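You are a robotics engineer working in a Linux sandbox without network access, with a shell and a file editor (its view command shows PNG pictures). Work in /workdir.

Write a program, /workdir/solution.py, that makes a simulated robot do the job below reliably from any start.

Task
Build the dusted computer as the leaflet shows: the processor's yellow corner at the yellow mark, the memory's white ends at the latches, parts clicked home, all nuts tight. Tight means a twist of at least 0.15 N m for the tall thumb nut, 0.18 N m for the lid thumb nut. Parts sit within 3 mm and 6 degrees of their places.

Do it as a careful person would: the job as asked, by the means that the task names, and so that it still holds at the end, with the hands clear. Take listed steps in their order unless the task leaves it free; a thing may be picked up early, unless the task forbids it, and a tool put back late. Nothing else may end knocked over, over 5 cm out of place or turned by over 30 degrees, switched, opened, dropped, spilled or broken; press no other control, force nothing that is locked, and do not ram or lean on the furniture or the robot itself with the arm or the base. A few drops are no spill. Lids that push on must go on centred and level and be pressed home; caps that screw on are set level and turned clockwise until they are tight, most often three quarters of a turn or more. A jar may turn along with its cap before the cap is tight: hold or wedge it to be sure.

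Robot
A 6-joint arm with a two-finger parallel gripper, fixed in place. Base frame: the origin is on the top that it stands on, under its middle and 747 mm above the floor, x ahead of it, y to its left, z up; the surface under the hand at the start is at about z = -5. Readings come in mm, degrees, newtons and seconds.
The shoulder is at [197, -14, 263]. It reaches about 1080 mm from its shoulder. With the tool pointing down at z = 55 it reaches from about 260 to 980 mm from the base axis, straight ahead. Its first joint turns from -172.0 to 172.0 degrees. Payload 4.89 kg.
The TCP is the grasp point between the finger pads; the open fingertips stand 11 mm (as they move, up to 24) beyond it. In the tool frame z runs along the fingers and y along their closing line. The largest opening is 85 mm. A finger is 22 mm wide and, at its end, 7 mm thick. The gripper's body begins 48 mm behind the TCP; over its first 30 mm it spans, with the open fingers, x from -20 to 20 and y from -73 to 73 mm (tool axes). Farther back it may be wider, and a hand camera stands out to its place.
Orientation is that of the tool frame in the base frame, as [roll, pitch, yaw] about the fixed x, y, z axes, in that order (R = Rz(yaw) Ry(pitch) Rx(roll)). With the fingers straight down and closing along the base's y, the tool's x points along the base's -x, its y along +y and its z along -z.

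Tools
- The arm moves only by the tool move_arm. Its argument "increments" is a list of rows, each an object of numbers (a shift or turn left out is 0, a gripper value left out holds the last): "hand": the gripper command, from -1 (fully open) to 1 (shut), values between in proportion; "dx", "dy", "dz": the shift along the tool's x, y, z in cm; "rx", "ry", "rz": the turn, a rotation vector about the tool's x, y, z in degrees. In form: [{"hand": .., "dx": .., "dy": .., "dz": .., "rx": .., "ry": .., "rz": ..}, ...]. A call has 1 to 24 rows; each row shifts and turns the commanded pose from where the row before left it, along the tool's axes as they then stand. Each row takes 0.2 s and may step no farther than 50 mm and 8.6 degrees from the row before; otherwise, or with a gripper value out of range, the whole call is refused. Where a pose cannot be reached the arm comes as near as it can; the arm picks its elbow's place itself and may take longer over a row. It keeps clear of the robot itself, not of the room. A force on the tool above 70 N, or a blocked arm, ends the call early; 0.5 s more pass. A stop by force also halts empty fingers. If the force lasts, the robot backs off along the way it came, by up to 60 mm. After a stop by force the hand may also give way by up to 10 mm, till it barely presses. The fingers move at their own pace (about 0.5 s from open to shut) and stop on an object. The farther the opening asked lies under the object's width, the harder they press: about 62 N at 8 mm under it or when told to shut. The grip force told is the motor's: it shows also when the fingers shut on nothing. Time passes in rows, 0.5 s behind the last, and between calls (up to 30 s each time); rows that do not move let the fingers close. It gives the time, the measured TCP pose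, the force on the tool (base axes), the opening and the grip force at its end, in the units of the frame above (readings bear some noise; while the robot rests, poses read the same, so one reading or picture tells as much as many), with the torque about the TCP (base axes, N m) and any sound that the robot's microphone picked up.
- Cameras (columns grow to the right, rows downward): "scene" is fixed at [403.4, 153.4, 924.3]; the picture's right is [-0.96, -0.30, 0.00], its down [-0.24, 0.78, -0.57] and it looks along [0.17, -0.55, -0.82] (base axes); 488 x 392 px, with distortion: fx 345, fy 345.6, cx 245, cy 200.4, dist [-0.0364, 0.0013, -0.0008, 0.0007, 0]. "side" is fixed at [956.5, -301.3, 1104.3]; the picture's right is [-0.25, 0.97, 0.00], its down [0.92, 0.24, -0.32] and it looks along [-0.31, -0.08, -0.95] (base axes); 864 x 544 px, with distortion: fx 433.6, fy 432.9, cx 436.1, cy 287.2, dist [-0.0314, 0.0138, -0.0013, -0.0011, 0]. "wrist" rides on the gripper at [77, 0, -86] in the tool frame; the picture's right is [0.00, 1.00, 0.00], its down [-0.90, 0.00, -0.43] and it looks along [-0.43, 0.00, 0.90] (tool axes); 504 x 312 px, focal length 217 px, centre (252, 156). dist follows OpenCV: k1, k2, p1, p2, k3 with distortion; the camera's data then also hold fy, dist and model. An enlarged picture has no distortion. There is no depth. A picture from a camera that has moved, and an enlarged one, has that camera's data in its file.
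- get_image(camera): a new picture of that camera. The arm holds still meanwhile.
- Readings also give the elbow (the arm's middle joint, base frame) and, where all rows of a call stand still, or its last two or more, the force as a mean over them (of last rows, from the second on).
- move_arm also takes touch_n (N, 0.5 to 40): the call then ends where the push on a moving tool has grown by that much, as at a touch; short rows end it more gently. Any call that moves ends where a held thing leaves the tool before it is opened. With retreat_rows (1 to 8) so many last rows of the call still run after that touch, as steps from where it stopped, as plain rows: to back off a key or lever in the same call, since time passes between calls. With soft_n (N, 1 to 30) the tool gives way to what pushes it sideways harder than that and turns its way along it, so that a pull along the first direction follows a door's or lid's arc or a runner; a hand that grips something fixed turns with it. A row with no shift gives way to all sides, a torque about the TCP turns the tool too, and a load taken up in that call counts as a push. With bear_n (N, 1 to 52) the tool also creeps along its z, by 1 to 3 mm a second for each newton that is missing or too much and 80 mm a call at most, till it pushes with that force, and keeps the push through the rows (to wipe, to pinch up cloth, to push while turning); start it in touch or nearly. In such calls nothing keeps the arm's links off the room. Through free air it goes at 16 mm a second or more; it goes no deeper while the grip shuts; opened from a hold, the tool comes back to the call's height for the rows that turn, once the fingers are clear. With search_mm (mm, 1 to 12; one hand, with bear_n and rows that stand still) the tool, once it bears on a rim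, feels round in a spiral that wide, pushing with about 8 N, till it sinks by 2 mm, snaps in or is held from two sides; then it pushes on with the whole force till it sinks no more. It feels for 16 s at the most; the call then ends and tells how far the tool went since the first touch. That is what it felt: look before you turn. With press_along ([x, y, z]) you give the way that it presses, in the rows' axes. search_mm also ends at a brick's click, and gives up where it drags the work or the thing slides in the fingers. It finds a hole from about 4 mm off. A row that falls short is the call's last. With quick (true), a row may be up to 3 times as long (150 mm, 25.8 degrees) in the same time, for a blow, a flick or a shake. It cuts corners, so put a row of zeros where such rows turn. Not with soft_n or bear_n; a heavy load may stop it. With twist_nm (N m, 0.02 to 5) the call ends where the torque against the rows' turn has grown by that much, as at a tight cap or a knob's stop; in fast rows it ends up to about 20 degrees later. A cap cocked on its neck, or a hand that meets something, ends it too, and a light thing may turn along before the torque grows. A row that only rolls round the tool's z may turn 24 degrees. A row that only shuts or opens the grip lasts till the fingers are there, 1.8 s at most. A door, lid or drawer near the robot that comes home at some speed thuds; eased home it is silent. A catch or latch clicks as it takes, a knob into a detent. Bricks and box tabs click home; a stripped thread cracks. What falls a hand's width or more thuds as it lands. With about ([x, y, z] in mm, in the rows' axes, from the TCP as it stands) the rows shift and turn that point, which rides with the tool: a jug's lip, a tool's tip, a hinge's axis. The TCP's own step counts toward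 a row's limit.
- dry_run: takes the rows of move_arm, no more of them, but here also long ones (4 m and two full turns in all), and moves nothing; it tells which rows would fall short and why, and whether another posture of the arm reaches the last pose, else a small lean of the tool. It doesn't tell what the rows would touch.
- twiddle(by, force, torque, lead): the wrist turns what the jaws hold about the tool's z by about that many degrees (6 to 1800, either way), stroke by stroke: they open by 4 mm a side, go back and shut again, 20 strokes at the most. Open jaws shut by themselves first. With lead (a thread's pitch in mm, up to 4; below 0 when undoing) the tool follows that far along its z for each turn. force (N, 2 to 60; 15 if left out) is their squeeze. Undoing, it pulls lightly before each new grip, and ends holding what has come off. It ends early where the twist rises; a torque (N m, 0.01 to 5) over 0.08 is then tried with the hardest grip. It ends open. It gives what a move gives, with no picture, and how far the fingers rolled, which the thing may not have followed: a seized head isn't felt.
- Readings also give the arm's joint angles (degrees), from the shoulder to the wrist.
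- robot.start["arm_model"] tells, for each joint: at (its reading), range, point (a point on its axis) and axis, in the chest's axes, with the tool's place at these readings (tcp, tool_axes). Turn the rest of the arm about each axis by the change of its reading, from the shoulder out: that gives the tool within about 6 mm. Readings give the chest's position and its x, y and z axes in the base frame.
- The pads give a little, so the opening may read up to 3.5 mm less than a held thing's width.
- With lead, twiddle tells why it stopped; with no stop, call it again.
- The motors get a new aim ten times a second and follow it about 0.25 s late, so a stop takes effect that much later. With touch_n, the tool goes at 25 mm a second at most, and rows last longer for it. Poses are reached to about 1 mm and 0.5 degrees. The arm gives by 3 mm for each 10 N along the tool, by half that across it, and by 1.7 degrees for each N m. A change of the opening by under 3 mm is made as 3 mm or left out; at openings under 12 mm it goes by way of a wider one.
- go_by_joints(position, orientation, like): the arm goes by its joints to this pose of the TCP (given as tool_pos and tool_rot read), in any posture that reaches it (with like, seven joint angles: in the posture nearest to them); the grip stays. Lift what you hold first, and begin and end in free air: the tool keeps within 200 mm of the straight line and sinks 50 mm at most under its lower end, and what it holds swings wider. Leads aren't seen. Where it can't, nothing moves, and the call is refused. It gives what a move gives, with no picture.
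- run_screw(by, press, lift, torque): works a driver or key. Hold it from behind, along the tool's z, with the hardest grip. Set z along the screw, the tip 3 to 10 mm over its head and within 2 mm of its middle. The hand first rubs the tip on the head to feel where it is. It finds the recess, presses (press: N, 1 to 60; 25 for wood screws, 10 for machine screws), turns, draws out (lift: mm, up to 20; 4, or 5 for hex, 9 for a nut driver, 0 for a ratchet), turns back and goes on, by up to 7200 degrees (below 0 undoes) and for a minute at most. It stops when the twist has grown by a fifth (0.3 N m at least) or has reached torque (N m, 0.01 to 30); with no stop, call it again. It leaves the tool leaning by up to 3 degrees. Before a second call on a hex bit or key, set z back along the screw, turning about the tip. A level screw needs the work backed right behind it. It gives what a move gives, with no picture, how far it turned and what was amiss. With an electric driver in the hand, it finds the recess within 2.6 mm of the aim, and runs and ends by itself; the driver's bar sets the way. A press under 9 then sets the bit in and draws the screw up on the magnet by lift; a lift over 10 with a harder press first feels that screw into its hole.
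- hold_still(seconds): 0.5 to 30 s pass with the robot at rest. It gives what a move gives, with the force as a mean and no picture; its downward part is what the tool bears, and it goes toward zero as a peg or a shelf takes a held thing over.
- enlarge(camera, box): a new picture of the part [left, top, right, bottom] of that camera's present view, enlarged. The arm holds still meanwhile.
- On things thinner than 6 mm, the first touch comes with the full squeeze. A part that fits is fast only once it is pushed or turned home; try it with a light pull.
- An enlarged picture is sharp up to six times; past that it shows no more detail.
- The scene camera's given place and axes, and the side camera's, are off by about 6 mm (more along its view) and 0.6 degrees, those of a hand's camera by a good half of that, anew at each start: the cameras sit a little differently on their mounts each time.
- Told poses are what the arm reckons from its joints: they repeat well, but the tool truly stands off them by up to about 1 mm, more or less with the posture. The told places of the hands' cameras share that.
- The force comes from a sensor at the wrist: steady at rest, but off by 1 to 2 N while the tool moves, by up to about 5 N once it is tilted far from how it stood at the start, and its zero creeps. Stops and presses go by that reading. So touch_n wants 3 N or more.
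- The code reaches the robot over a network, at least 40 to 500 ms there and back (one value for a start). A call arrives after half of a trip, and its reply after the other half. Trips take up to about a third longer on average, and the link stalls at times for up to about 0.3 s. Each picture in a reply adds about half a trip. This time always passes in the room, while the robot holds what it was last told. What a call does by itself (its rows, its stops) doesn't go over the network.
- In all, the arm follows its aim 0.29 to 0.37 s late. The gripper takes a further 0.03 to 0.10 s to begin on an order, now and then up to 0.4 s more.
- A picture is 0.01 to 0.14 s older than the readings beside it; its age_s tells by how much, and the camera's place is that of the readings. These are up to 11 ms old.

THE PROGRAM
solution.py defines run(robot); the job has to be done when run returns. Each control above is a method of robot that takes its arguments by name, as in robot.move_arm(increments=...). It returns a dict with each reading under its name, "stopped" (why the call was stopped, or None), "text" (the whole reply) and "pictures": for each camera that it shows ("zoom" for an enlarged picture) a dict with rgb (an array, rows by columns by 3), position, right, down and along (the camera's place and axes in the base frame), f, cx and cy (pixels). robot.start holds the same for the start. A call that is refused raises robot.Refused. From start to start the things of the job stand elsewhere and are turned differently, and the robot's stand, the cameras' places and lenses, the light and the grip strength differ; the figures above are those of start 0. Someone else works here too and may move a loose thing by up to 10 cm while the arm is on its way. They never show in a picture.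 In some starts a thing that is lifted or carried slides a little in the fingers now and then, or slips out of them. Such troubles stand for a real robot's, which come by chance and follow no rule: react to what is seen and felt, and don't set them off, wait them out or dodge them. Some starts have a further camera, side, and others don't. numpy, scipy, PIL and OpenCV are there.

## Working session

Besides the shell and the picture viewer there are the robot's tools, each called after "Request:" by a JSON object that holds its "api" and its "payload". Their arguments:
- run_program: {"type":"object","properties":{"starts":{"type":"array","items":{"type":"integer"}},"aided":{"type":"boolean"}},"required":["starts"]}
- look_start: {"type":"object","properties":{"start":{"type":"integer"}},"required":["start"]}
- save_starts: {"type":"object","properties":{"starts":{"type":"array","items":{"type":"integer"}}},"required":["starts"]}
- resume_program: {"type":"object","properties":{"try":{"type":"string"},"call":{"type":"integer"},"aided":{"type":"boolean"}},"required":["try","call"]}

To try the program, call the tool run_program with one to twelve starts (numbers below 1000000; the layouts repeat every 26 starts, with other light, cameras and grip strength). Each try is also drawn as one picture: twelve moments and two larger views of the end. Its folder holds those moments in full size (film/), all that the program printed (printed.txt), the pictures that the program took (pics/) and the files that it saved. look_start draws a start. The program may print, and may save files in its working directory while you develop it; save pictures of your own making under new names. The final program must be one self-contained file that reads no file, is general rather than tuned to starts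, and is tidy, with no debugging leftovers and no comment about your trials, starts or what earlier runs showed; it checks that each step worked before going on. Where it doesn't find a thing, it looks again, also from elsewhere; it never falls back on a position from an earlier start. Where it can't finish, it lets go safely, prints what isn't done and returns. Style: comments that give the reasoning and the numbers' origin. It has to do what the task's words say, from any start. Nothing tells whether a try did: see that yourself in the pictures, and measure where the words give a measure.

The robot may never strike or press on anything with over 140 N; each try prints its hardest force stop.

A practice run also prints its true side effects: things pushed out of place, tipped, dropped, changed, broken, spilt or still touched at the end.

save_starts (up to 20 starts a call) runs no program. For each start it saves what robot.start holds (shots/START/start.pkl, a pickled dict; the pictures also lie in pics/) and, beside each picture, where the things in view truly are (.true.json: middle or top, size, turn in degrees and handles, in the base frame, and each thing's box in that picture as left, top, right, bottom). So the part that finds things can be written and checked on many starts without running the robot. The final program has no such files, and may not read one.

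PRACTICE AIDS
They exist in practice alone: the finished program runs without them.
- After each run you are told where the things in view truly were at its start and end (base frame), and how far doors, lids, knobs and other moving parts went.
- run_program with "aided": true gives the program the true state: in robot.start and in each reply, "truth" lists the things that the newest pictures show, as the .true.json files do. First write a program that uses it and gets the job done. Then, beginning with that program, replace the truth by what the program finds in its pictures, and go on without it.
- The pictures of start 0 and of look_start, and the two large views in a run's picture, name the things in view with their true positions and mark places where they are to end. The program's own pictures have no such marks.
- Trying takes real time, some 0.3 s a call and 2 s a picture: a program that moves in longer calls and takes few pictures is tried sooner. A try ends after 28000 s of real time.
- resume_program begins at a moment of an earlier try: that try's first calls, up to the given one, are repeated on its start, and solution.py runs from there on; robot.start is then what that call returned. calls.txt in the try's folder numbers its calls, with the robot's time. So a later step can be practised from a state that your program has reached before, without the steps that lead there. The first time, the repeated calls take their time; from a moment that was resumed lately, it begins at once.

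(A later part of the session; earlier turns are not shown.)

```bash
cd /workdir && cat src/00_head.py src/10_geometry.py src/20_shape.py src/30_vision.py
```

```text
"""Build the open frame computer in the order of its leaflet.

Everything is located by fitting the kit's known shapes to the hand camera's
pictures. Each part is looked at before it is gripped, again in the hand above
its place, and once more after it has been built in.
"""

import itertools
from functools import cached_property, lru_cache

import cv2
import numpy as np
from scipy.spatial import ConvexHull
from scipy.spatial.transform import Rotation


# ---------------------------------------------------------------- geometry
# Poses are 4x4 matrices; lengths are in mm and angles in degrees.

X, Y, Z = np.eye(3)


def pose(rotation=None, place=(0, 0, 0)):
    out = np.eye(4)
    if rotation is not None:
        out[:3, :3] = rotation
    out[:3, 3] = place
    return out


def shift(x=0.0, y=0.0, z=0.0):
    return pose(None, (x, y, z))


def turn(axis, degrees):
    return pose(cv2.Rodrigues(np.radians(degrees) * np.asarray(axis, float))[0])


def flat(x, y, z, heading):
    return shift(x, y, z) @ turn(Z, heading)


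def from_twist(twist):
    """Pose from three shifts and a rotation vector."""
    return shift(*twist[:3]) @ turn(twist[3:], 1)


def to_twist(T):
    return np.r_[T[:3, 3], np.degrees(Rotation.from_matrix(T[:3, :3]).as_rotvec())]


def inv(T):
    return pose(T[:3, :3].T, -T[:3, :3].T @ T[:3, 3])


def apply(T, points):
    return np.asarray(points, float) @ T[:3, :3].T + T[:3, 3]


def norm(v):
    return np.linalg.norm(v, axis=-1)


def unit(v):
    return v / norm(v)[..., None]


def bearing(v):
    return np.degrees(np.arctan2(v[1], v[0]))


def wrap(degrees, period=360):
    return (degrees + period / 2) % period - period / 2


def angle_between(a, b):
    return np.degrees(np.arctan2(norm(np.cross(a, b)), np.dot(a, b)))


def apart(A, B):
    """Distance and angle between two poses."""
    twist = to_twist(inv(A) @ B)
    return norm(twist[:3]), norm(twist[3:])


def blend(A, B, share):
    return A @ from_twist(share * to_twist(inv(A) @ B))


def level(T):
    """The same place and heading with z straight up."""
    return flat(*T[:3, 3], bearing(T[:3, 0]))


def lattice(*axes):
    return np.stack(np.meshgrid(*axes, indexing="ij"), -1).reshape(-1, len(axes)).astype(float)


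# ------------------------------------------------------------------ shapes

class Shape:
    """What is known of a thing's form, in its own frame.

    Edges are what a picture shows of it. Solids (upright boxes and rods) hide
    edges and are what the hand must keep clear of. Spots are points of known
    colour that tell it from other things and tell its ends apart; its surround
    is the same for the free mat about it.
    """

    def __init__(self, spacing):
        self.spacing, self.extent = spacing, 0.0
        self.points, self.tangents = np.zeros((0, 3)), np.zeros((0, 3))
        self.solids, self.barrels, self.spots, self.surround = [], [], {}, {}

    def _add(self, points, tangents):
        self.points = np.vstack([self.points, points])
        self.tangents = np.vstack([self.tangents, np.broadcast_to(tangents, points.shape)])

    def _shares(self, length, least):
        count = max(least, int(length / self.spacing))
        return (np.arange(count)[:, None] + 0.5) / count

    def line(self, a, b):
        way = np.subtract(b, a)
        # Short edges get their points closer, since they alone tell how far a long thing has slid.
        self._add(a + self._shares(norm(way), int(np.clip(norm(way), 1, 6))) * way, way / norm(way))

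    def loop(self, corners):
        for a, b in zip(corners, corners[1:] + corners[:1]):
            self.line(a, b)

    def rect(self, x, y, size_x, size_y, z):
        self.loop([(x + i * size_x / 2, y + j * size_y / 2, z) for i, j in CORNERS])

    def ring(self, x, y, radius, z):
        angle = 2 * np.pi * self._shares(2 * np.pi * radius, 10)
        self._add((x, y, z) + radius * (np.cos(angle) * X + np.sin(angle) * Y),
                  np.cos(angle) * Y - np.sin(angle) * X)

    def solid(self, x, y, size_x, size_y, foot, top, is_round=False):
        self.solids.append((np.array([x, y, (foot + top) / 2]),
                            np.array([size_x, size_y, top - foot]) / 2, is_round))
        self.extent = max(self.extent, norm([abs(x) + size_x / 2, abs(y) + size_y / 2, top]))

    def box(self, x, y, size_x, size_y, foot, top, top_only=False):
        self.solid(x, y, size_x, size_y, foot, top)
        self.rect(x, y, size_x, size_y, top)
        if not top_only:
            self.rect(x, y, size_x, size_y, foot)
            for i, j in CORNERS:
                corner = (x + i * size_x / 2, y + j * size_y / 2)
                self.line(corner + (foot,), corner + (top,))

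    def rod(self, x, y, radius, foot, top, top_only=False):
        self.solid(x, y, 2 * radius, 2 * radius, foot, top, True)
        self.ring(x, y, radius, top)
        if not top_only:
            self.ring(x, y, radius, foot)
            self.barrels.append((x, y, radius, foot, top))

    def spot(self, colour, *points):
        self.spots[colour] = np.array([*self.spots.get(colour, ()), *points], float)

    def beside(self, colour, *points):
        self.surround[colour] = np.array(points, float)

    def outline(self, eye):
        """Edge points and tangents for an eye; a rod's flanks depend on where that is."""
        points, tangents = [self.points], [self.tangents]
        for x, y, radius, foot, top in self.barrels:
            sight = eye[:2] - (x, y)
            for side in (-1, 1):
                angle = np.arctan2(sight[1], sight[0]) + side * np.arccos(min(1, radius / norm(sight)))
                start = np.array([x + radius * np.cos(angle), y + radius * np.sin(angle), foot])
                points.append(start + self._shares(top - foot, 2) * (top - foot) * Z)
                tangents.append(np.broadcast_to(Z, points[-1].shape))
        return np.vstack(points), np.vstack(tangents)

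    def crossings(self, points, eye, grow):
        """For each solid, the share of the way from each point to the eye where it leaves that solid, or 0."""
        sight = eye - points
        sight[abs(sight) < 1e-9] = 1e-9
        for middle, half, is_round in self.solids:
            start = points - middle
            a, b = (-half - grow - start) / sight, (half + grow - start) / sight
            enter, leave = np.minimum(a, b).max(1), np.maximum(a, b).min(1)
            if is_round:
                square = (sight[:, :2] ** 2).sum(1)
                nearest = -(start[:, :2] * sight[:, :2]).sum(1) / square
                chord = nearest ** 2 - ((start[:, :2] ** 2).sum(1) - (half[0] + grow) ** 2) / square
                chord = np.sqrt(np.maximum(chord, 0))
                enter, leave = np.maximum(enter, nearest - chord), np.minimum(leave, nearest + chord)
            yield leave * (np.maximum(enter, 0) < np.minimum(leave, 1))

    def hides(self, points, eye, grow=-0.12):
        """Which points a solid hides. Solids are shrunk a hair so as not to hide their own rims."""
        return sum(self.crossings(points, eye, grow), np.zeros(len(points))) > 0

    def skin(self, count):
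        """Points strewn evenly over the surface, and the outward normals there."""
        points = RANDOM.uniform(self.points.min(0) - 1, self.points.max(0) + 1, (400 * count, 3))
        points = points[abs(self.distance(points) + 0.4) < 0.4][:count]
        return points, unit(np.stack([self.distance(points + e) - self.distance(points - e) for e in NUDGES], -1))

    def distance(self, points):
        """Distance of each point from the nearest solid, below zero inside."""
        if not self.solids:
            return np.full(len(points), np.inf)
        middle, half, is_round = map(np.array, zip(*self.solids))
        offset = points[:, None] - middle
        over = abs(offset) - half
        over[:, is_round, 0] = norm(offset[:, is_round, :2]) - half[is_round, 0]
        over[:, is_round, 1] = -np.inf
        return (norm(np.maximum(over, 0)) + np.minimum(over.max(2), 0)).min(1)


CORNERS = ((1, 1), (-1, 1), (-1, -1), (1, -1))
NUDGES = 0.01 * np.eye(3)
RANDOM = np.random.default_rng(0)


# ------------------------------------------------------------------ vision

def camera_pose(picture):
    axes = np.array([picture["right"], picture["down"], picture["along"]], float).T
    return pose(Rotation.from_matrix(axes).as_matrix(), picture["position"])


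def sample(image, pixels):
    """Bilinear samples at an array of pixel positions (pixel centres lie at halves)."""
    flat_pixels = (pixels.reshape(-1, 2) - 0.5).astype(np.float32)
    padded = np.zeros((-(-max(len(flat_pixels), 1) // 1024) * 1024, 2), np.float32)
    padded[:len(flat_pixels)] = flat_pixels
    values = cv2.remap(image, padded.reshape(-1, 1024, 2), None, cv2.INTER_LINEAR, borderMode=cv2.BORDER_REPLICATE)
    return values.reshape(len(padded), -1)[:len(flat_pixels)].reshape(pixels.shape[:-1] + image.shape[2:])


class Mount:
    """How a camera truly sits against how it is told to, and the mat's colour in its pictures."""

    def __init__(self):
        self.error = np.eye(4)
        self.mat = None


class View:
    """A picture with its camera. Blinds are (shape, pose) pairs that stand in its way."""

    def __init__(self, picture, mount, blinds=()):
        self.rgb = np.asarray(picture["rgb"])
        self.told, self.mount, self.blinds = camera_pose(picture), mount, list(blinds)
        self.focal, self.centre = picture["f"], np.array([picture["cx"], picture["cy"]])
        self.size = np.array(self.rgb.shape[1::-1])
        self.mat = np.log(np.float32(np.median(self.rgb, (0, 1)) if mount.mat is None else mount.mat) + 4)
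        # The root evens out contrast between dark and bright things; the
        # scaling evens out the exposure.
        bright = max(np.percentile(self.rgb, 90), 30)
        self.tones = cv2.GaussianBlur(np.sqrt(self.rgb / bright).astype(np.float32), (0, 0), 0.7)

    @property
    def camera(self):
        return self.told @ self.mount.error

    @cached_property
    def hues(self):
        """For each pixel the logarithms of red / green, blue / green and brightness / the mat's,
        and how much that brightness varies within a few millimetres."""
        logs = np.log(cv2.GaussianBlur(self.rgb.astype(np.float32), (0, 0), 0.8) + 4)
        bright = logs.mean(2) - self.mat.mean()
        width = 2 * self.focal / max(self.told[2, 3], 100)
        ripple = cv2.GaussianBlur(abs(bright - cv2.GaussianBlur(bright, (0, 0), width / 2)), (0, 0), 1.5 * width)
        return np.dstack([logs[..., 0] - logs[..., 1], logs[..., 2] - logs[..., 1], bright, ripple])

    def likeness(self, colour, points=None):
        """How like a colour the picture is, at points or all over, from 0 to 1; "not ..." is the reverse."""
        if colour.startswith("not "):
            return 1 - self.likeness(colour[4:], points)
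        hues = self.hues if points is None else sample(self.hues, self.project(points))
        if colour == "striped":
            return np.clip(hues[..., 3] / 0.08 - 0.4, 0, 1)
        if colour == "mat":
            beyond = (hues[..., :3] - (self.mat[[0, 2, 1]] - self.mat[1])) ** 2 / MAT_RANGE ** 2
        else:
            low, high = np.float32(COLOURS[colour]).T
            beyond = (hues[..., :3] - np.clip(hues[..., :3], low, high)) / HUE_BLUR
        return np.exp(-np.einsum("...k,...k", beyond, beyond))

    def project(self, points, T=None, camera=None):
        to_camera = inv(self.camera if camera is None else camera)
        local = apply(to_camera if T is None else to_camera @ T, points)
        return self.centre + self.focal * local[..., :2] / np.maximum(local[..., 2:], 1)

    def inside(self, pixels, margin=2):
        return ((pixels > margin) & (pixels < self.size - margin)).all(-1)

    def on_plane(self, pixels, height):
        """Where the sight lines through pixels meet a level plane."""
        slopes = (np.asarray(pixels, float) - self.centre) / self.focal
        rays = np.concatenate([slopes, np.ones_like(slopes[..., :1])], -1) @ self.camera[:3, :3].T
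        eye = self.camera[:3, 3]
        return eye + rays * (height - eye[2]) / np.minimum(rays[..., 2:], -1e-3)

    def scale(self, point):
        """Pixels for each millimetre at a point."""
        return self.focal / max(apply(inv(self.camera), point)[2], 1)

    def sees(self, points, shape, T, others=()):
        """Which of a shape's points are in the picture with nothing before them."""
        eye = self.camera[:3, 3]
        seen = self.inside(self.project(points, T))
        seen[seen] = ~shape.hides(points[seen], apply(inv(T), eye))
        for other, place in [*self.blinds, *others]:
            seen[seen] = ~other.hides(apply(inv(place) @ T, points[seen]), apply(inv(place), eye), 0.3)
        return seen

    def faces(self, spots, shape, T, others=()):
        """Which of a shape's spots show their colour: those seen at more than a grazing 12 degrees."""
        if shape.distance(spots).min() < -1:  # spots inside a thing stand for its whole body
            return self.sees(spots, Shape(1), T, others)
        sight = apply(inv(T), self.camera[:3, 3]) - spots
        return self.sees(spots, shape, T, others) & (shape.distance(spots + 3 * sight / norm(sight)[:, None]) > 0.6)

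    def outline(self, shape, T, others=()):
        """A shape's visible edge points (own frame), their pixels and their normals in the picture."""
        points, tangents = shape.outline(apply(inv(T), self.camera[:3, 3]))
        seen = self.sees(points, shape, T, others)
        points, tangents = points[seen], tangents[seen]
        pixels = self.project(points, T)
        along = self.project(points + 0.1 * tangents, T) - pixels
        # An edge that points at the eye shrinks to a dot and has no direction.
        keep = norm(along) > 0.025 * self.scale(T[:3, 3])
        along = along[keep] / norm(along[keep])[:, None]
        return points[keep], pixels[keep], along[:, ::-1] * (1, -1)

    def edges_near(self, pixels, normals, reach):
        """The offset along each normal to the likeliest edge, and that edge's contrast."""
        steps = np.arange(-int(reach) - 2, int(reach) + 3)
        tangents = normals[:, ::-1] * (-1, 1)
        across = pixels[:, None] + steps[:, None] * normals[:, None]
        profile = sum(sample(self.tones, across + k * tangents[:, None]) for k in (-3, -1.5, 0, 1.5, 3)) / 5
        slope = norm(profile[:, 2:] - profile[:, :-2])
        left, middle, right = slope[:, :-2], slope[:, 1:-1], slope[:, 2:]
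        peaks = (middle >= left) & (middle > right)
        # Nearness counts as well as contrast, or a bold neighbour would win over the true edge.
        merit = peaks * np.sqrt(np.maximum(middle - FAINT_EDGE / 2, 0)) * np.exp(-(steps[2:-2] / reach) ** 2)
        best = np.arange(len(pixels)), merit.argmax(1)
        bend = np.minimum(left[best] - 2 * middle[best] + right[best], -1e-6)
        offset = steps[2:-2][best[1]] + np.clip(0.5 * (left[best] - right[best]) / bend, -0.5, 0.5)
        return offset, middle[best] * (merit[best] > 0)


FAINT_EDGE = 0.035  # contrast in tones over two pixels; the grain reaches about half of it


class Fit:
    """A fitted pose, with the share of its edge points that have an edge close by."""

    def __init__(self, T, support, count):
        self.T, self.support, self.count, self.merit = T, support, count, 0.0


def best_of(fits):
    return max(fits, key=lambda fit: fit.merit, default=Fit(None, 0.0, 0))


def match_edges(views, shape, T, reach_mm, others):
    matches = []
    for view in views:
        points, pixels, normals = view.outline(shape, T, others)
        if len(points):
            scale = view.scale(apply(T, points.mean(0)))
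            reach = max(2.0, reach_mm * scale)
            offset, contrast = view.edges_near(pixels, normals, reach)
            weight = np.clip(contrast / FAINT_EDGE - 0.7, 0, 2) / 2
            matches.append((view, points, normals, pixels + offset[:, None] * normals, weight, reach, scale))
    return matches


def fit_edges(views, shape, guess, doubt, reach_mm, others=(), pivot=np.eye(4), mount=None, start=np.zeros(6)):
    """Move a shape from a guessed pose till its edges lie on those in the pictures.

    doubt gives how far the guess may be off (three shifts, three turns) in the
    frame pivot, which is fixed to the shape; it holds what a picture cannot
    tell. With mount, the camera's mounting error is fitted along with it.
    """
    doubt = np.r_[doubt, MOUNT_DOUBT] if mount else np.asarray(doubt, float)
    x = np.r_[start, to_twist(mount.error)] if mount else start

    def placed(x):
        return guess @ pivot @ from_twist(x[:6]) @ inv(pivot)

    def misses(x):
        T = placed(x)
        return np.concatenate([
            ((view.project(points, T, view.told @ from_twist(x[6:]) if mount else None) - found) * normals).sum(1)
            for view, points, normals, found, *_ in matches])

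    reaches = [reach_mm]
    while reaches[-1] > 0.4:
        reaches.append(0.7 * reaches[-1])
    for reach in reaches + reaches[-1:]:
        matches = match_edges(views, shape, placed(x), reach, others)
        if sum(len(match[1]) for match in matches) < 12:
            return Fit(guess, 0.0, 0)
        weight, width, scale = (np.concatenate([np.broadcast_to(m[k], len(m[1])) for m in matches]) for k in (4, 5, 6))
        miss = misses(x)
        slopes = np.array([(misses(x + step) - miss) / 0.01 for step in 0.01 * np.eye(len(x))]).T
        for _ in range(4):
            # Neighbouring points share their errors, so each counts as a third of the window.
            trust = weight / (1 + (miss / (0.35 * width)) ** 2) ** 2 / (0.35 * width) ** 2
            step = -np.linalg.solve(slopes.T @ (trust[:, None] * slopes) + np.diag(doubt ** -2.0),
                                    slopes.T @ (trust * miss) + x / doubt ** 2)
            x, miss = x + step, miss + slopes @ step
        if mount:
            mount.error = from_twist(x[6:])
    close = (abs(miss) < np.maximum(1.0, 0.3 * scale)) & (weight > 0.15)
    return Fit(placed(x), close.mean(), len(close))


def fit_closely(views, shape, guess, doubt, others, pivot):
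    """A fit that is begun from several sides, since a single one can be caught by a neighbouring edge."""
    def offset(fit):
        return to_twist(inv(guess @ pivot) @ fit.T @ pivot)

    def best(starts, reach):
        fits = [fit_edges(views, shape, guess, doubt, reach, others, pivot, start=start) for start in starts]
        for fit in fits:
            fit.merit = fit.support * colour_score(views, shape, fit.T, others)
        return max(fits, key=lambda fit: fit.support + fit.merit / 4 - 0.02 * norm(offset(fit) / doubt) ** 2)

    # The shifts and turns that move the farthest edges by a millimetre.
    sizes = np.repeat([1, np.degrees(1 / norm(apply(inv(pivot), shape.points)).max())], 3)
    fit = Fit(guess, 0.0, 0)
    for nudge, reach in ((3.5, 2), (2, 1.3), (3.5, 2), (1, 0.8)):
        if nudge == 1 or fit.support < 0.75:
            steps = nudge * np.diag(sizes)[2 * np.array(doubt) > nudge * sizes]
            fit = best(offset(fit) + np.vstack([np.zeros(6), steps, -steps]), reach)
    return fit


MOUNT_DOUBT = (4, 4, 5, 0.4, 0.4, 0.4)  # a hand camera is off by a good 3 mm and 0.3 degrees


# The ranges of View.hues that each colour covers under changing light.
COLOURS = {
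    "blue": ((-1.6, -0.22), (0.38, 1.2), (-1.4, 0.3)),
    "dark": ((-0.18, 0.04), (-0.02, 0.2), (-3.0, -0.5)),
    "gold": ((-0.02, 0.28), (-2.5, -0.6), (-1.0, 0.8)),
    "green": ((-1.3, -0.42), (-0.4, 0.0), (-1.3, 0.0)),
    "grey": ((-0.14, 0.04), (-0.02, 0.16), (-0.9, 1.5)),
    "orange": ((0.25, 0.8), (-1.8, -0.33), (-0.7, 0.5)),
    "pale": ((-0.14, 0.04), (-0.05, 0.13), (0.05, 2.0)),
    "red": ((0.45, 1.8), (-0.6, 0.3), (-1.3, 0.2)),
}
HUE_BLUR = np.float32([0.1, 0.13, 0.25])
MAT_RANGE = np.float32([0.09, 0.09, 0.55])


def colour_score(views, shape, T, others=(), surround=()):
    """How well a shape's visible spots have their colours: the geometric mean over its colours."""
    scores = []
    for colour, points in dict(surround, **shape.spots).items():
        seen = np.concatenate([view.likeness(colour, apply(T, points[view.faces(points, shape, T, others)]))
                               for view in views])
        if len(seen):
            scores.append(seen.mean())
    return np.prod(scores) ** (1 / len(scores)) if scores else 0.0


def colour_search(view, shape, rest, period, middle, radius, most):
    """The poses on a level plane, within a radius of a middle, where the spots match best.

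    rest is how the thing lies on the plane, and period the turn after which it looks the same.
    """
    spots = {colour: apply(rest, points) for colour, points in (shape.spots | shape.surround).items()}
    extent = max(norm(points[:, :2]).max() for points in spots.values())
    step = np.clip(extent / 20, 1.5, 4)
    inner, rim = int(radius / step) + 1, int(extent / step) + 2
    corner, side = middle[:2] - (inner + rim) * step, 2 * inner + 1
    lens = np.array([[view.focal, 0, view.centre[0] - 0.5], [0, view.focal, view.centre[1] - 0.5], [0, 0, 1]])
    picture = lru_cache(maxsize=None)(view.likeness)

    @lru_cache(maxsize=None)
    def from_above(colour, height):
        plane = np.array([[step, 0, corner[0]], [0, step, corner[1]], [0, 0, middle[2] + height], [0, 0, 1]])
        return cv2.warpPerspective(picture(colour), lens @ inv(view.camera)[:3] @ plane, (side + 2 * rim,) * 2,
                                   flags=cv2.INTER_LINEAR | cv2.WARP_INVERSE_MAP)

    best, best_heading = np.zeros((2, side, side), np.float32)
    for heading in np.linspace(0, period, int(np.radians(period) * extent / step / 1.5) + 1, endpoint=False):
        score = 1
        for colour, points in spots.items():
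            cells = np.rint(apply(turn(Z, heading), points) / step).astype(int)
            score = score * sum(from_above(colour, k * step)[rim + j:, rim + i:][:side, :side]
                                for i, j, k in cells) / len(cells)
        best_heading[score > best] = heading
        best = np.maximum(best, score)
    found = []
    while len(found) < most and best.max() > 0.3 ** len(spots):
        j, i = np.unravel_index(best.argmax(), best.shape)
        found.append(flat(*(corner + step * (rim + np.array([i, j]))), middle[2], best_heading[j, i]) @ rest)
        cv2.circle(best, (int(i), int(j)), int(extent / step / 4), 0, -1)
    return found


def sightings(view, shape, rest, period, middle, radius, others=(), most=8):
    """Fits of a shape in a view, each with a merit made of its colours and its edges, best first."""
    fits, reach = [], 3 + np.ptp(shape.points) / 60
    for guess in colour_search(view, shape, rest, period, np.asarray(middle, float), radius, most):
        fit = fit_edges([view], shape, guess, (6, 6, 0.05, 0.02, 0.02, 10), reach, others, inv(rest))
        whole = len(shape.points) - shape.hides(shape.points, apply(inv(fit.T), view.camera[:3, 3])).sum()
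        colours = colour_score([view], shape, fit.T, others, shape.surround)
        fit.merit = fit.support * min(1, fit.count / (0.7 * whole)) * colours
        fits.append(fit)
    return sorted(fits, key=lambda fit: -fit.merit)
```

```bash
cd /workdir && cat src/35_search.py src/40_kinematics.py src/50_things.py
```

```text
# ------------------------------------------------------------------ search
# A part that has fallen may lie any way up on anything. It is found as the pose
# that best covers the colours and edges which the known things leave unexplained.

CELL = 3  # pixels
SHADING = np.float32([0.2, 0.25, 0.5])  # how much a plain surface's hues vary with the light on it
ANYHOW = (4, 4, 4, 8, 8, 8)  # how far a pose from the search may be off


class Clues:
    """What a view tells of where a shape of some colours may be, on a coarse grid of its pixels."""

    def __init__(self, view, colours, others, table):
        self.view, self.eye, self.colours = view, view.camera[:3, 3], colours
        self.size = tuple(view.size[::-1] // CELL)
        self.pixels = CELL * (lattice(*map(range, self.size))[:, ::-1] + 0.5)
        ground = view.on_plane(self.pixels, table.height)
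        shares = np.float32([np.zeros(len(ground))] + [
            share for shape, T in [*view.blinds, *others]
            for share in shape.crossings(apply(inv(T), ground), apply(inv(T), self.eye), 0)])
        self.heights = table.height + shares.max(0) * (self.eye[2] - table.height)  # nothing lower can show
        solids, hues = shares.argmax(0), sample(view.hues, self.pixels)[:, :3]
        known = np.maximum(view.likeness("mat", ground), table.inland(ground) < -35)
        for solid in np.unique(solids[solids > 0]):
            # A solid has the colour that most of its pixels have; its rim may be a cell off.
            near = cv2.dilate(np.uint8(solids == solid).reshape(self.size), np.ones((3, 3))).ravel() > 0
            beyond = (hues[near] - np.median(hues[solids == solid], axis=0)) / SHADING
            known[near] = np.maximum(known[near], np.exp(-(beyond ** 2).sum(1)))
        like = np.array([view.likeness(colour, ground) for colour in colours])
        self.evidence = np.float32((like + like.max(0)) / 2 * (1.3 - known) - 0.3)
        self.edges = self.strange_edges(others)

    def strange_edges(self, others):
        """The edges that belong to no known thing, as complex numbers with twice their angle."""
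        slopes = cv2.Sobel(self.view.tones, -1, 0, 1) - 1j * cv2.Sobel(self.view.tones, -1, 1, 0)
        edges = (slopes ** 2).sum(2) / 16
        edges /= abs(edges) + (1.5 * FAINT_EDGE) ** 2
        edges = cv2.resize(np.dstack([edges.real, edges.imag]), self.size[::-1], interpolation=cv2.INTER_AREA)
        weight = np.ones(self.size, np.float32)
        for shape, T in others:
            _, pixels, normals = self.view.outline(shape, T, others)
            half = normals[:, ::-1] * (1, -1) * shape.spacing * self.view.scale(T[:3, 3]) / 2
            cv2.polylines(weight, list(np.int32(np.stack([pixels - half, pixels + half], 1) // CELL)), False, 0.3, 2)
        return edges * weight[..., None]

    def places(self, count, heights):
        """Points between two heights that the colours suggest."""
        weights = np.maximum(cv2.GaussianBlur(self.evidence.max(0).reshape(self.size), (0, 0), 3).ravel(), 0.03) ** 2
        picked = RANDOM.choice(len(weights), count, p=weights / weights.sum())
        return self.view.on_plane(self.pixels[picked], RANDOM.uniform(*heights, (count, 1)))

    def cells(self, points):
        """The cell of each point, and whether the point can show there."""
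        pixels = self.view.project(points)
        inside = self.view.inside(pixels, CELL)
        cells = (pixels // CELL @ (1, self.size[1]) * inside).astype(int)
        return cells, inside & (points[..., 2] > self.heights[cells] - 2)

    def cover(self, points, normals, colours):
        """The evidence that each row of surface points covers."""
        cells, shows = self.cells(points)
        facing = np.maximum(normals @ unit(self.eye - points[:, 0])[..., None], 0)[..., 0]
        return (self.evidence[colours, cells] * facing * shows).mean(1)

    def trace(self, points, tangents, blur):
        """How well each row of edge points runs along the picture's edges, blurred by so many mm."""
        blur = max(0.8, blur * self.view.focal / self.eye[2] / CELL)
        edges = blur * (cv2.GaussianBlur(self.edges, (0, 0), blur) @ np.complex64([1, 1j])).ravel()
        cells, shows = self.cells(points)
        sight, along = (points - self.eye) @ self.view.camera[:3, :3], tangents @ self.view.camera[:3, :3]
        along = (along - sight * (along / sight)[..., 2:]) @ (1, -1j, 0)
        return (np.clip((edges[cells] * along ** 2).real, 0, 0.4) * shows).mean(1)


def climb(clues, shape, turns, heights, freedom, edge_weight):
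    """Likely poses of a shape, best first. They begin with some turns and climb by ever smaller random steps.

    freedom tells which of the three shifts and three turns may change.
    """
    skin, normals = shape.skin(90)
    colours = np.argmin([norm(skin[:, None] + 4 * normals[:, None] - shape.spots[colour]).min(1)
                         for colour in clues[0].colours], axis=0)
    middle, some = skin.mean(0), RANDOM.permutation(len(shape.points))[:70]
    size, brood = norm(skin - middle).mean(), 30
    places = np.vstack([clue.places(len(turns) // len(clues), heights) for clue in clues])
    for step in np.geomspace(0.6, 0.02, 30):  # radians, and shares of the shape's size
        spread, scores = turns.transpose(0, 2, 1), 0
        faces = places[:, None] + (skin - middle) @ spread, normals @ spread, colours
        edges = places[:, None] + (shape.points[some] - middle) @ spread, shape.tangents[some] @ spread
        for clue in clues:
            scores = scores + clue.cover(*faces) + (edge_weight and edge_weight * clue.trace(*edges, step * size / 4))
        best = brood * np.arange(len(scores) // brood) + scores.reshape(-1, brood).argmax(1)
        poses, brood = [pose(turns[k], places[k]) @ shift(*-middle) for k in sorted(best, key=lambda k: -scores[k])], 8
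        steps = RANDOM.normal(0, step, (len(best), brood, 6)) * np.linspace(0, 1, brood)[:, None]
        steps = (steps * freedom * (RANDOM.random(steps.shape) < 0.6)).reshape(-1, 6)
        places = np.repeat(places[best], brood, 0) + size * steps[:, :3]
        turns = Rotation.from_rotvec(steps[:, 3:]).as_matrix() @ np.repeat(turns[best], brood, 0)
    return poses


def distinct(shape, poses, most):
    """The first poses of a list whose silhouettes differ, as told by the moments of the edge points."""
    chosen = {}
    for k, T in enumerate(poses):
        points = apply(T, shape.points)
        moments = np.r_[points.mean(0), 3 * np.cov(points.T).ravel() / shape.extent]
        if len(chosen) < most and all(norm(moments - other) > 3 * len(chosen) for other in chosen.values()):
            chosen[k] = moments
    return [poses[k] for k in chosen]


def locate(views, thing, hunches, others, table, top):
    """The best fit of a thing that may lie anyhow, up to a height; hunches are poses that are worth a try."""
    shape, centre, size = thing.shape, shift(*thing.corners().mean(0)), np.ptp(thing.corners(), axis=0)
    flips = [centre @ turn(X, over) @ turn(Z, angle) @ inv(centre) for over in (0, 180)
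             for angle in range(0, thing.period, 90 if abs(size[0] - size[1]) < 2 else 180)]

    def judged(fit):
        # What floats or sinks into something is less likely, and what is mostly hidden fits by chance more easily.
        points = apply(fit.T, shape.points)
        gap = min(points[:, 2].min() - table.height, *(s.distance(apply(inv(T), points)).min() for s, T in others))
        fit.merit = (fit.support * min(1, fit.count / len(points) / len(views) / 0.45) ** 0.5
                     * (1 + 2 * colour_score(views, shape, fit.T, others)) / 3 * (1 - min(abs(gap), 4) ** 2 / 120))
        return fit

    def best_from(guesses):
        return best_of(judged(fit_edges(views, shape, guess, ANYHOW, 3, others, centre)) for guess in guesses)

    colours = [colour for colour in shape.spots if not colour.startswith("not")]
    clues, best = [Clues(view, colours, others, table) for view in views], best_from(hunches)
    count = 600 * len(views)
    for tilted, edge_weight in ((0, 1), (1, 0), (1, 1), (1, 3), (1, 0.3)):
        if best.merit > 0.72:
            break
        turns = Rotation.random(count, RANDOM).as_matrix() if tilted else np.array([
            (turn(Z, RANDOM.uniform(0, 360)) @ thing.rests[k // 30 % len(thing.rests)])[:3, :3] for k in range(count)])
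        poses = climb(clues, shape, turns, (table.height, top), (1, 1, 1, tilted, tilted, 1), edge_weight)
        fit = best_from(distinct(shape, poses, 8))
        fit = best_from(fit.T @ flip for flip in flips)
        DEV.log("round", tilted, edge_weight, fit.T, fit.support, fit.merit)
        if fit.merit > best.merit:
            best = best_of([fit, judged(fit_closely(views, shape, fit.T, ANYHOW, others, centre))])
    return best
# -------------------------------------------------------------- kinematics

class Kinematics:
    """Closed-form joint angles for the posture that the arm starts in (elbow up, wrist outward)."""

    def __init__(self, start):
        model = start["arm_model"]
        points = np.array(model["point"]) + start["chest position"]
        across = np.array(model["axis"][1])
        in_plane = points - np.outer(points @ across, across)
        self.root = points[0]
        self.upper_arm, self.forearm = norm(in_plane[3] - in_plane[1]), norm(in_plane[4] - in_plane[3])
        tcp = np.add(model["tcp"], start["chest position"])
        self.sideways = (tcp - self.root) @ across
        self.wrist = abs((tcp - points[4]) @ model["axis"][5])
        self.hand = abs((tcp - points[5]) @ model["axis"][6])
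        self.low, self.high = np.array(model["range"]).T

    def solve(self, T):
        """Joint angles, the reach left over (mm) and the links as (from, to, radius); None if out of reach."""
        tool_x, _, tool_z, tcp = T[:3].T
        wrist = tcp - self.hand * tool_z - self.root
        if norm(wrist[:2]) < self.sideways + 40:
            return None
        swing = np.arctan2(wrist[1], wrist[0]) - np.arcsin(self.sideways / norm(wrist[:2]))
        out, across = np.array([np.cos(swing), np.sin(swing), 0]), np.array([-np.sin(swing), np.cos(swing), 0])
        pitch = np.arctan2(-tool_z @ out, -tool_z[2])
        link = np.cos(pitch) * out - np.sin(pitch) * Z
        end = wrist - self.wrist * link - self.sideways * across
        bend = (end @ end - self.upper_arm ** 2 - self.forearm ** 2) / (2 * self.upper_arm * self.forearm)
        if abs(bend) >= 1:
            return None
        elbow = np.arccos(bend)
        shoulder = np.arctan2(end @ out, end[2]) - np.arctan2(self.forearm * np.sin(elbow),
                                                              self.upper_arm + self.forearm * bend)
        roll = np.arctan2(-tool_x @ np.cross(tool_z, link), -tool_x @ link)
        joints = np.degrees([swing, shoulder, 0, elbow, shoulder + elbow - pitch, np.arccos(tool_z @ across), roll])
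        if (joints < self.low).any() or (joints > self.high).any():
            return None
        knee = self.upper_arm * (np.sin(shoulder) * out + np.cos(shoulder) * Z)
        side = self.sideways * across
        links = [(side, knee + side, 60), (knee, end, 45), (end - 15 * across, end + side, 42),
                 (end + side - 15 * link, wrist, 42), (wrist - 15 * tool_z, wrist + 90 * tool_z, 42)]
        links = [(self.root + a, self.root + b, radius) for a, b, radius in links]
        return joints, self.upper_arm + self.forearm - norm(end), links

    def tool_at(self, joints):
        swing, shoulder, _, elbow, wrist, splay, roll = np.radians(joints)
        out, across = np.array([np.cos(swing), np.sin(swing), 0]), np.array([-np.sin(swing), np.cos(swing), 0])

        def ray(angle):
            return np.sin(angle) * out + np.cos(angle) * Z

        pitch = shoulder + elbow - wrist
        link = ray(pitch + np.pi / 2)
        tool_z = np.cos(splay) * across - np.sin(splay) * ray(pitch)
        tool_x = -np.cos(roll) * link - np.sin(roll) * np.cross(tool_z, link)
        tcp = (self.root + self.upper_arm * ray(shoulder) + self.forearm * ray(shoulder + elbow)
               + self.sideways * across + self.wrist * link + self.hand * tool_z)
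        return pose(np.array([tool_x, np.cross(tool_z, tool_x), tool_z]).T, tcp)


# ------------------------------------------------------------------ things
# Sizes are those of the kit, measured in close-up pictures. Each part's own
# frame has z up as it is built in, with the origin under its middle.

def frame_shape():
    s = Shape(3)
    s.box(0, 0, 259.6, 199.6, 0, 7, top_only=True)
    s.box(-25, 0, 170, 170, 14, 16, top_only=True)  # main board
    for i, j in CORNERS:
        s.rod(120 * i, 90 * j, 6, 8, 90)  # post
        if i == j:
            s.rod(120 * i, 90 * j, 3, 90, 103)  # stud for the lid
        corner = np.array([-40 + 22 * i, 18 + 22 * j, 24])  # guide of the processor's socket
        s.line(corner, corner - 10 * i * X)
        s.line(corner, corner - 10 * j * Y)
    s.box(-40, 18, 44, 44, 16, 20.9)  # processor's socket
    s.rect(-40, 18, 33.9, 33.9, 20.9)
    s.rect(-40, 18, 13.8, 13.8, 20.9)
    for y in (-26, 62):
        s.rod(-40, y, 2, 26, 42.6)  # stud for the heat sink
    for x in (18, 44):
        s.box(x, 12, 8.2, 139.8, 16, 24.4)  # memory slot
        s.box(x, -60.3, 7.9, 4.7, 16, 29)  # its latch
    s.box(-60, -70, 31.8, 8.3, 16, 24.5)  # card slot
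    s.box(22, -75, 55.8, 13.8, 16, 27)  # power socket
    s.box(94, 0, 14.1, 107, 8, 32)  # drive bay
    for y, width, top in ((-31, 17.8, 31.7), (-6, 16, 41.8), (18, 16, 41.8), (50, 31.8, 27.7)):
        s.box(-101.4, y, 19, width, 16, top, top_only=True)  # port
    for k in range(7):
        s.rod(-82, 12 * k - 20, 2.8, 16, 23.7, top_only=True)  # capacitor
    s.spot("green", *lattice((-8, 4), (-55, -20, 20, 50, 80), (16,)), *lattice((-70, -55), (-55, -30, 60, 80), (16,)),
           *lattice((-104, -85, -30), (-79, -55), (16,)), *lattice((31, 56), (-40, 70), (16,)))
    s.spot("dark", *lattice((67, 124), (-70, -25, 25, 70), (8,)), *lattice((-95, -30, 30, 95), (-95, 95), (8,)),
           *lattice((-125,), (-70, -50, 75), (8,)))
    s.beside("not dark", *lattice((-136, 136), (-70, 0, 70), (4,)), *lattice((-95, 0, 95), (-106, 106), (4,)))
    s.spot("grey", (-101, -31, 32), (-101, -6, 42), (-101, 18, 42), (-101, 44, 28), (-101, 58, 28))
    return s


def holder_shape():
    s = Shape(3)
    s.box(0, 0, 249.4, 149.4, 0, 16)
    for slot in ((-104, 0, 8.5, 134.7), (-64, 0, 8.5, 134.7), (-20, 0, 8.4, 101.5), (30, 0, 6.5, 71.5),
                 (90, -35, 10.6, 53)):
        s.rect(*slot, 16)
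    s.solid(90, 40, 27, 27, 16, 25)  # the processor's pedestal
    s.spot("pale", *lattice((5, 55, 115), (-66, 66), (16,)), (60, 0, 16), (115, 0, 16), (-25, -68, 16), (-25, 68, 16))
    s.beside("red", *lattice((-104, -64), (-40, 5, 55), (34,)))
    s.beside("blue", (30, -20, 50), (30, 10, 50))
    return s


def leaflet_shape():
    """The lowest quarter of the sloping sheet, which is what a view from above the work shows."""
    s = Shape(4)
    foot, top = np.array([0, -96.5, 5.7]), np.array([0, -59.1, 70.7])
    s.line(foot - 209.5 * X, foot + 209.5 * X)
    for x in (-209.5, 209.5):
        s.line(foot + x * X, top + x * X)
    margin = [foot + k * (top - foot) + x * X for x in np.linspace(-204, 204, 7) for k in (0.06, 0.3)]
    s.spot("grey", *margin)
    s.spot("not mat", *margin)
    s.beside("mat", *lattice((-190, -95, 0, 95, 190), (-108,), (0,)), *lattice((-222, 222), (-104, -96, -88), (0,)))
    return s


def leaflet_bulk():
    """The sloping leaflet as a stair of boxes, and the wall that it stands before."""
    s = Shape(1)
    for k in range(1, 9):
        front = -100 + 150 * (k - 1) / 8
        s.solid(0, (front + 100) / 2, 430, 100 - front, 0, 272 * k / 8)
    s.solid(0, 400, 3000, 300, 0, 1500)
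    return s


def stand_shape():
    """The robot's own plate, mast and first joint, in the base frame."""
    s = Shape(1)
    s.solid(20, -48, 275, 350, -20, 102)
    s.solid(-80, -175, 80, 80, 0, 1200, True)
    s.solid(60, 0, 160, 160, 0, 340, True)
    return s


def processor_shape():
    s = Shape(1)
    s.box(0, 0, 37.5, 37.5, 0, 1.6)
    s.box(0, 0, 32.8, 32.8, 1.6, 4.2)
    s.line((-15.8, -4.5, 4.4), (-4.5, -15.8, 4.4))
    s.spot("gold", (-13, -13, 4.7), (-13.5, -10, 4.7), (-10, -13.5, 4.7))
    s.spot("pale", (0, 0, 4.7), (12, 12, 4.7), (12, -12, 4.7), (-12, 12, 4.7))
    s.spot("green", *lattice((-17.8, 17.8), (-10, 10), (1.9,)), *lattice((-10, 10), (-17.8, 17.8), (1.9,)),
           *lattice((-10, 10), (-10, 10), (0,)))
    return s


def sink_shape():
    s = Shape(1.2)
    s.box(0, 0, 51.8, 52, 0, 24.1)
    s.box(0, 0, 17.9, 103.4, 0, 2.9)
    for y in (-44, 44):
        s.ring(0, y, 2.77, 2.9)
    for i, j in CORNERS:
        s.rod(20 * i, 20 * j, 1.55, 24.1, 28.8)
    s.spot("striped", *lattice((-20, 0, 20), (-20, 0, 20), (24.1,)))
    s.spot("pale", *lattice((-6, 6), (-49, -43, -37, 37, 43, 49), (3,)))
    s.beside("not striped", *lattice((-25, 25), (-45, 45), (0,)), *lattice((-42, 42), (-15, 15), (12,)))
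    return s


def fan_shape():
    s = Shape(1.2)
    s.box(0, 0, 49.9, 49.9, 0, 13.8)
    s.ring(0, 0, 22.5, 13.8)
    s.ring(0, 0, 8.5, 13.8)
    for i, j in CORNERS:
        s.ring(20 * i, 20 * j, 2, 13.8)
    s.spot("pale", (0, 0, 14), *lattice((-4.5, 4.5), (-4.5, 4.5), (14,)))
    s.spot("not pale", *lattice((-12, 12), (-6, 6), (14,)), *lattice((-6, 6), (-12, 12), (14,)))
    s.spot("dark", *lattice((-22, 22), (-15, 15, -22, 22), (14,)), *lattice((-15, 15), (-22, 22), (14,)))
    s.beside("not dark", *lattice((-31, 31), (-10, 0, 10), (7,)), *lattice((-10, 0, 10), (-31, 31), (7,)))
    return s


def tall_nut_shape():
    s = Shape(1)
    s.rod(0, 0, 12.45, 26, 36.9)
    s.rod(0, 0, 7, 0, 26)
    s.ring(0, 0, 2.2, 0)
    s.ring(0, 0, 2.2, 36.9)
    s.spot("gold", *lattice((3,), (-4.5, 0, 4.5), (2, 10, 20)), *lattice((3,), (-10, 0, 10), (28, 35)))
    s.beside("not gold", *lattice((0,), (-11, 11), (2, 9, 16)), *lattice((0,), (-5, 5), (-6, 45)),
           *lattice((0,), (-17, 17), (31,)))
    return s


def lid_nut_shape():
    s = Shape(1)
    s.rod(0, 0, 14, 4.2, 15)
    s.solid(0, 0, 16, 16, 0, 4.2, True)
    s.ring(0, 0, 8, 0)
    s.ring(0, 0, 3.2, 0)
    s.ring(0, 0, 3.2, 15)
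    s.spot("blue", *lattice((-7, 7), (-7, 7), (15,)), (10, 0, 15), (-10, 0, 15), (0, 10, 15), (0, -10, 15))
    s.beside("not blue", *lattice((-16, 16), (-16, 16), (6,)), (22, 0, 6), (-22, 0, 6), (0, 22, 6), (0, -22, 6))
    return s


def memory_shape():
    s = Shape(4)
    s.box(0, 0, 7.1, 133, 7.5, 34)
    s.solid(0, 0, 1.6, 133, 0, 7.5)  # contacts
    s.rect(0, 0, 1.6, 133, 0)
    s.loop([(-3.55, -52.3, 11), (-3.55, -52.3, 34), (3.55, -52.3, 34), (3.55, -52.3, 11)])  # rim of the white end
    s.spot("red", *lattice((0,), (-46, -20, 10, 40, 56, 62), (34,)), *lattice((-3.5, 3.5), (-40, 10, 60), (25,)))
    s.spot("gold", *lattice((-0.8, 0.8), (-40, 0, 40), (4,)))
    s.spot("pale", (0, -57, 34), (0, -62, 34), (3.5, -59, 25), (-3.5, -59, 25))
    return s


def card_shape():
    s = Shape(2.5)
    s.box(0, 0, 69.5, 4.9, 8, 49.7)
    s.box(-26, 0, 17.8, 11.7, 26, 42.2)  # port
    s.box(0, 0, 25, 1.6, 0, 8)
    s.spot("gold", *lattice((-9, 1, 9), (-0.8, 0.8), (4,)))
    s.spot("blue", *lattice((-28, 0, 28), (0,), (49.7,)), *lattice((0, 26), (-2.5, 2.5), (20, 34)))
    s.spot("grey", *lattice((-30, -22), (-5.9, 5.9), (34,)), *lattice((-26,), (-4.3, 4.3), (42.2,)))
    return s


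def power_shape():
    s = Shape(1)
    s.box(0, 0, 51.1, 8.4, 0, 12)
    s.box(0, 0, 48, 10, 12, 35.9)
    s.spot("orange", *lattice((-19, 0, 19), (-5, 5), (17, 31)), (-15, 0, 36), (15, 0, 36))
    s.spot("pale", *lattice((-20, 0, 20), (-4.2, 4.2), (6,)))
    s.beside("not orange", (0, 0, 45), (0, 0, -9), (32, 0, 24), (-32, 0, 24))
    return s


def drive_shape():
    s = Shape(3)
    s.box(0, 0, 7, 99.8, 0, 69.9)
    for x in (-3.5, 3.5):
        s.loop([(x, -35, 27.6), (x, 35, 27.6), (x, 35, 63.7), (x, -35, 63.7)])  # label
    s.spot("grey", *lattice((0,), (-40, 0, 40), (70,)), *lattice((-3.5, 3.5), (-43, 43), (20, 60)))
    s.spot("pale", *lattice((-3.5, 3.5), (-31, 31), (44, 60)))
    return s


def lid_shape():
    s = Shape(2.5)
    for z in (0, 4):
        s.rect(0, 0, 259.5, 199.5, z)
    s.rect(0, 0, 211.8, 156, 4)  # window
    s.box(0, 0, 78, 15, 4.5, 26.5)  # handle
    for k in (-1, 1):
        s.solid(117.83 * k, 0, 23.85, 199.5, 0, 4)
        s.solid(0, 88.87 * k, 259.5, 21.75, 0, 4)
        s.ring(120 * k, 90 * k, 3.8, 4)
    s.spot("dark", *lattice((0, -28, 28), (0,), (26.5,)), *lattice((-118, 118), (-60, 0, 60), (4,)),
           *lattice((-100, -50, 0, 50, 100), (-89, 89), (4,)))
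    s.beside("not dark", *lattice((-80, 0, 80), (-55, 55), (4,)))
    return s


def lid_bulk():
    s = lid_shape()
    s.solid(0, 0, 212, 156, 0, 4)  # the pane, which does not show
    return s


def fingertip(opening):
    """How far the fingertips stand beyond the TCP: they swing on links 57 mm long."""
    return np.sqrt(57.15 ** 2 - (opening / 2 - 4.9) ** 2) - 32.4


def finger_links(opening):
    """One finger's links as (from, to) in the tool's y and z, with their half width in x."""
    knuckle = np.array([opening / 2 + 7.5, fingertip(opening) - 43])
    joint = knuckle + (17.5, -7)
    return ((knuckle, np.array([13, -77]), 19.5), (knuckle, joint, 14),
            (joint, np.array([60, -65 - opening / 4]), 13))


def hand_shape(opening):
    """The fingers as the hand's camera sees them, in the tool frame."""
    s = Shape(1)
    tip = fingertip(opening)
    for side in (-1, 1):
        s.solid(0, side * (opening / 2 + 3.6), 22, 7.2, tip - 37.5, tip)
        s.solid(0, side * (opening / 2 + 10.5), 15, 7.5, tip - 40, tip - 5.5)
        for a, b, half_width in finger_links(opening):
            for y, z in np.linspace(a, b, 2 + int(norm(b - a) / 15)):
                s.solid(0, side * y, 2 * half_width, 17, z - 9, z + 9)
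    return s


@lru_cache(maxsize=None)
def hand_balls(opening):
    """The hand as balls (x, y, z, radius) in the tool frame."""
    tip = fingertip(opening)
    finger = [lattice((-7.5, 0, 7.5), (opening / 2 + 3.5,), tip - np.arange(3.5, 38, 7.5), (3.5,)),
              lattice((-3.5, 3.5), (opening / 2 + 10.5,), tip - np.arange(10, 38, 8), (3.5,))]
    for a, b, half_width in finger_links(opening):
        for y, z in np.linspace(a, b, 2 + int(norm(b - a) / 12)):
            finger.append(lattice((7 - half_width, half_width - 7), (y,), (z,), (7,)))
    finger = np.vstack(finger)
    body = [lattice((0,), (-26, 0, 26), (-80, -95), (17,)), lattice((0,), (-12, 12), (-63,), (16,)),
            lattice((0,), (0,), (-122, -145), (42,)), lattice((-42,), (-9, 9), (-95, -108), (18,)),
            [(81, 0, -97, 22), (55, 0, -112, 10)]]  # palm, motor, its side box, camera on its bracket
    return np.vstack([finger, finger * (1, -1, 1, 1), *body])
```

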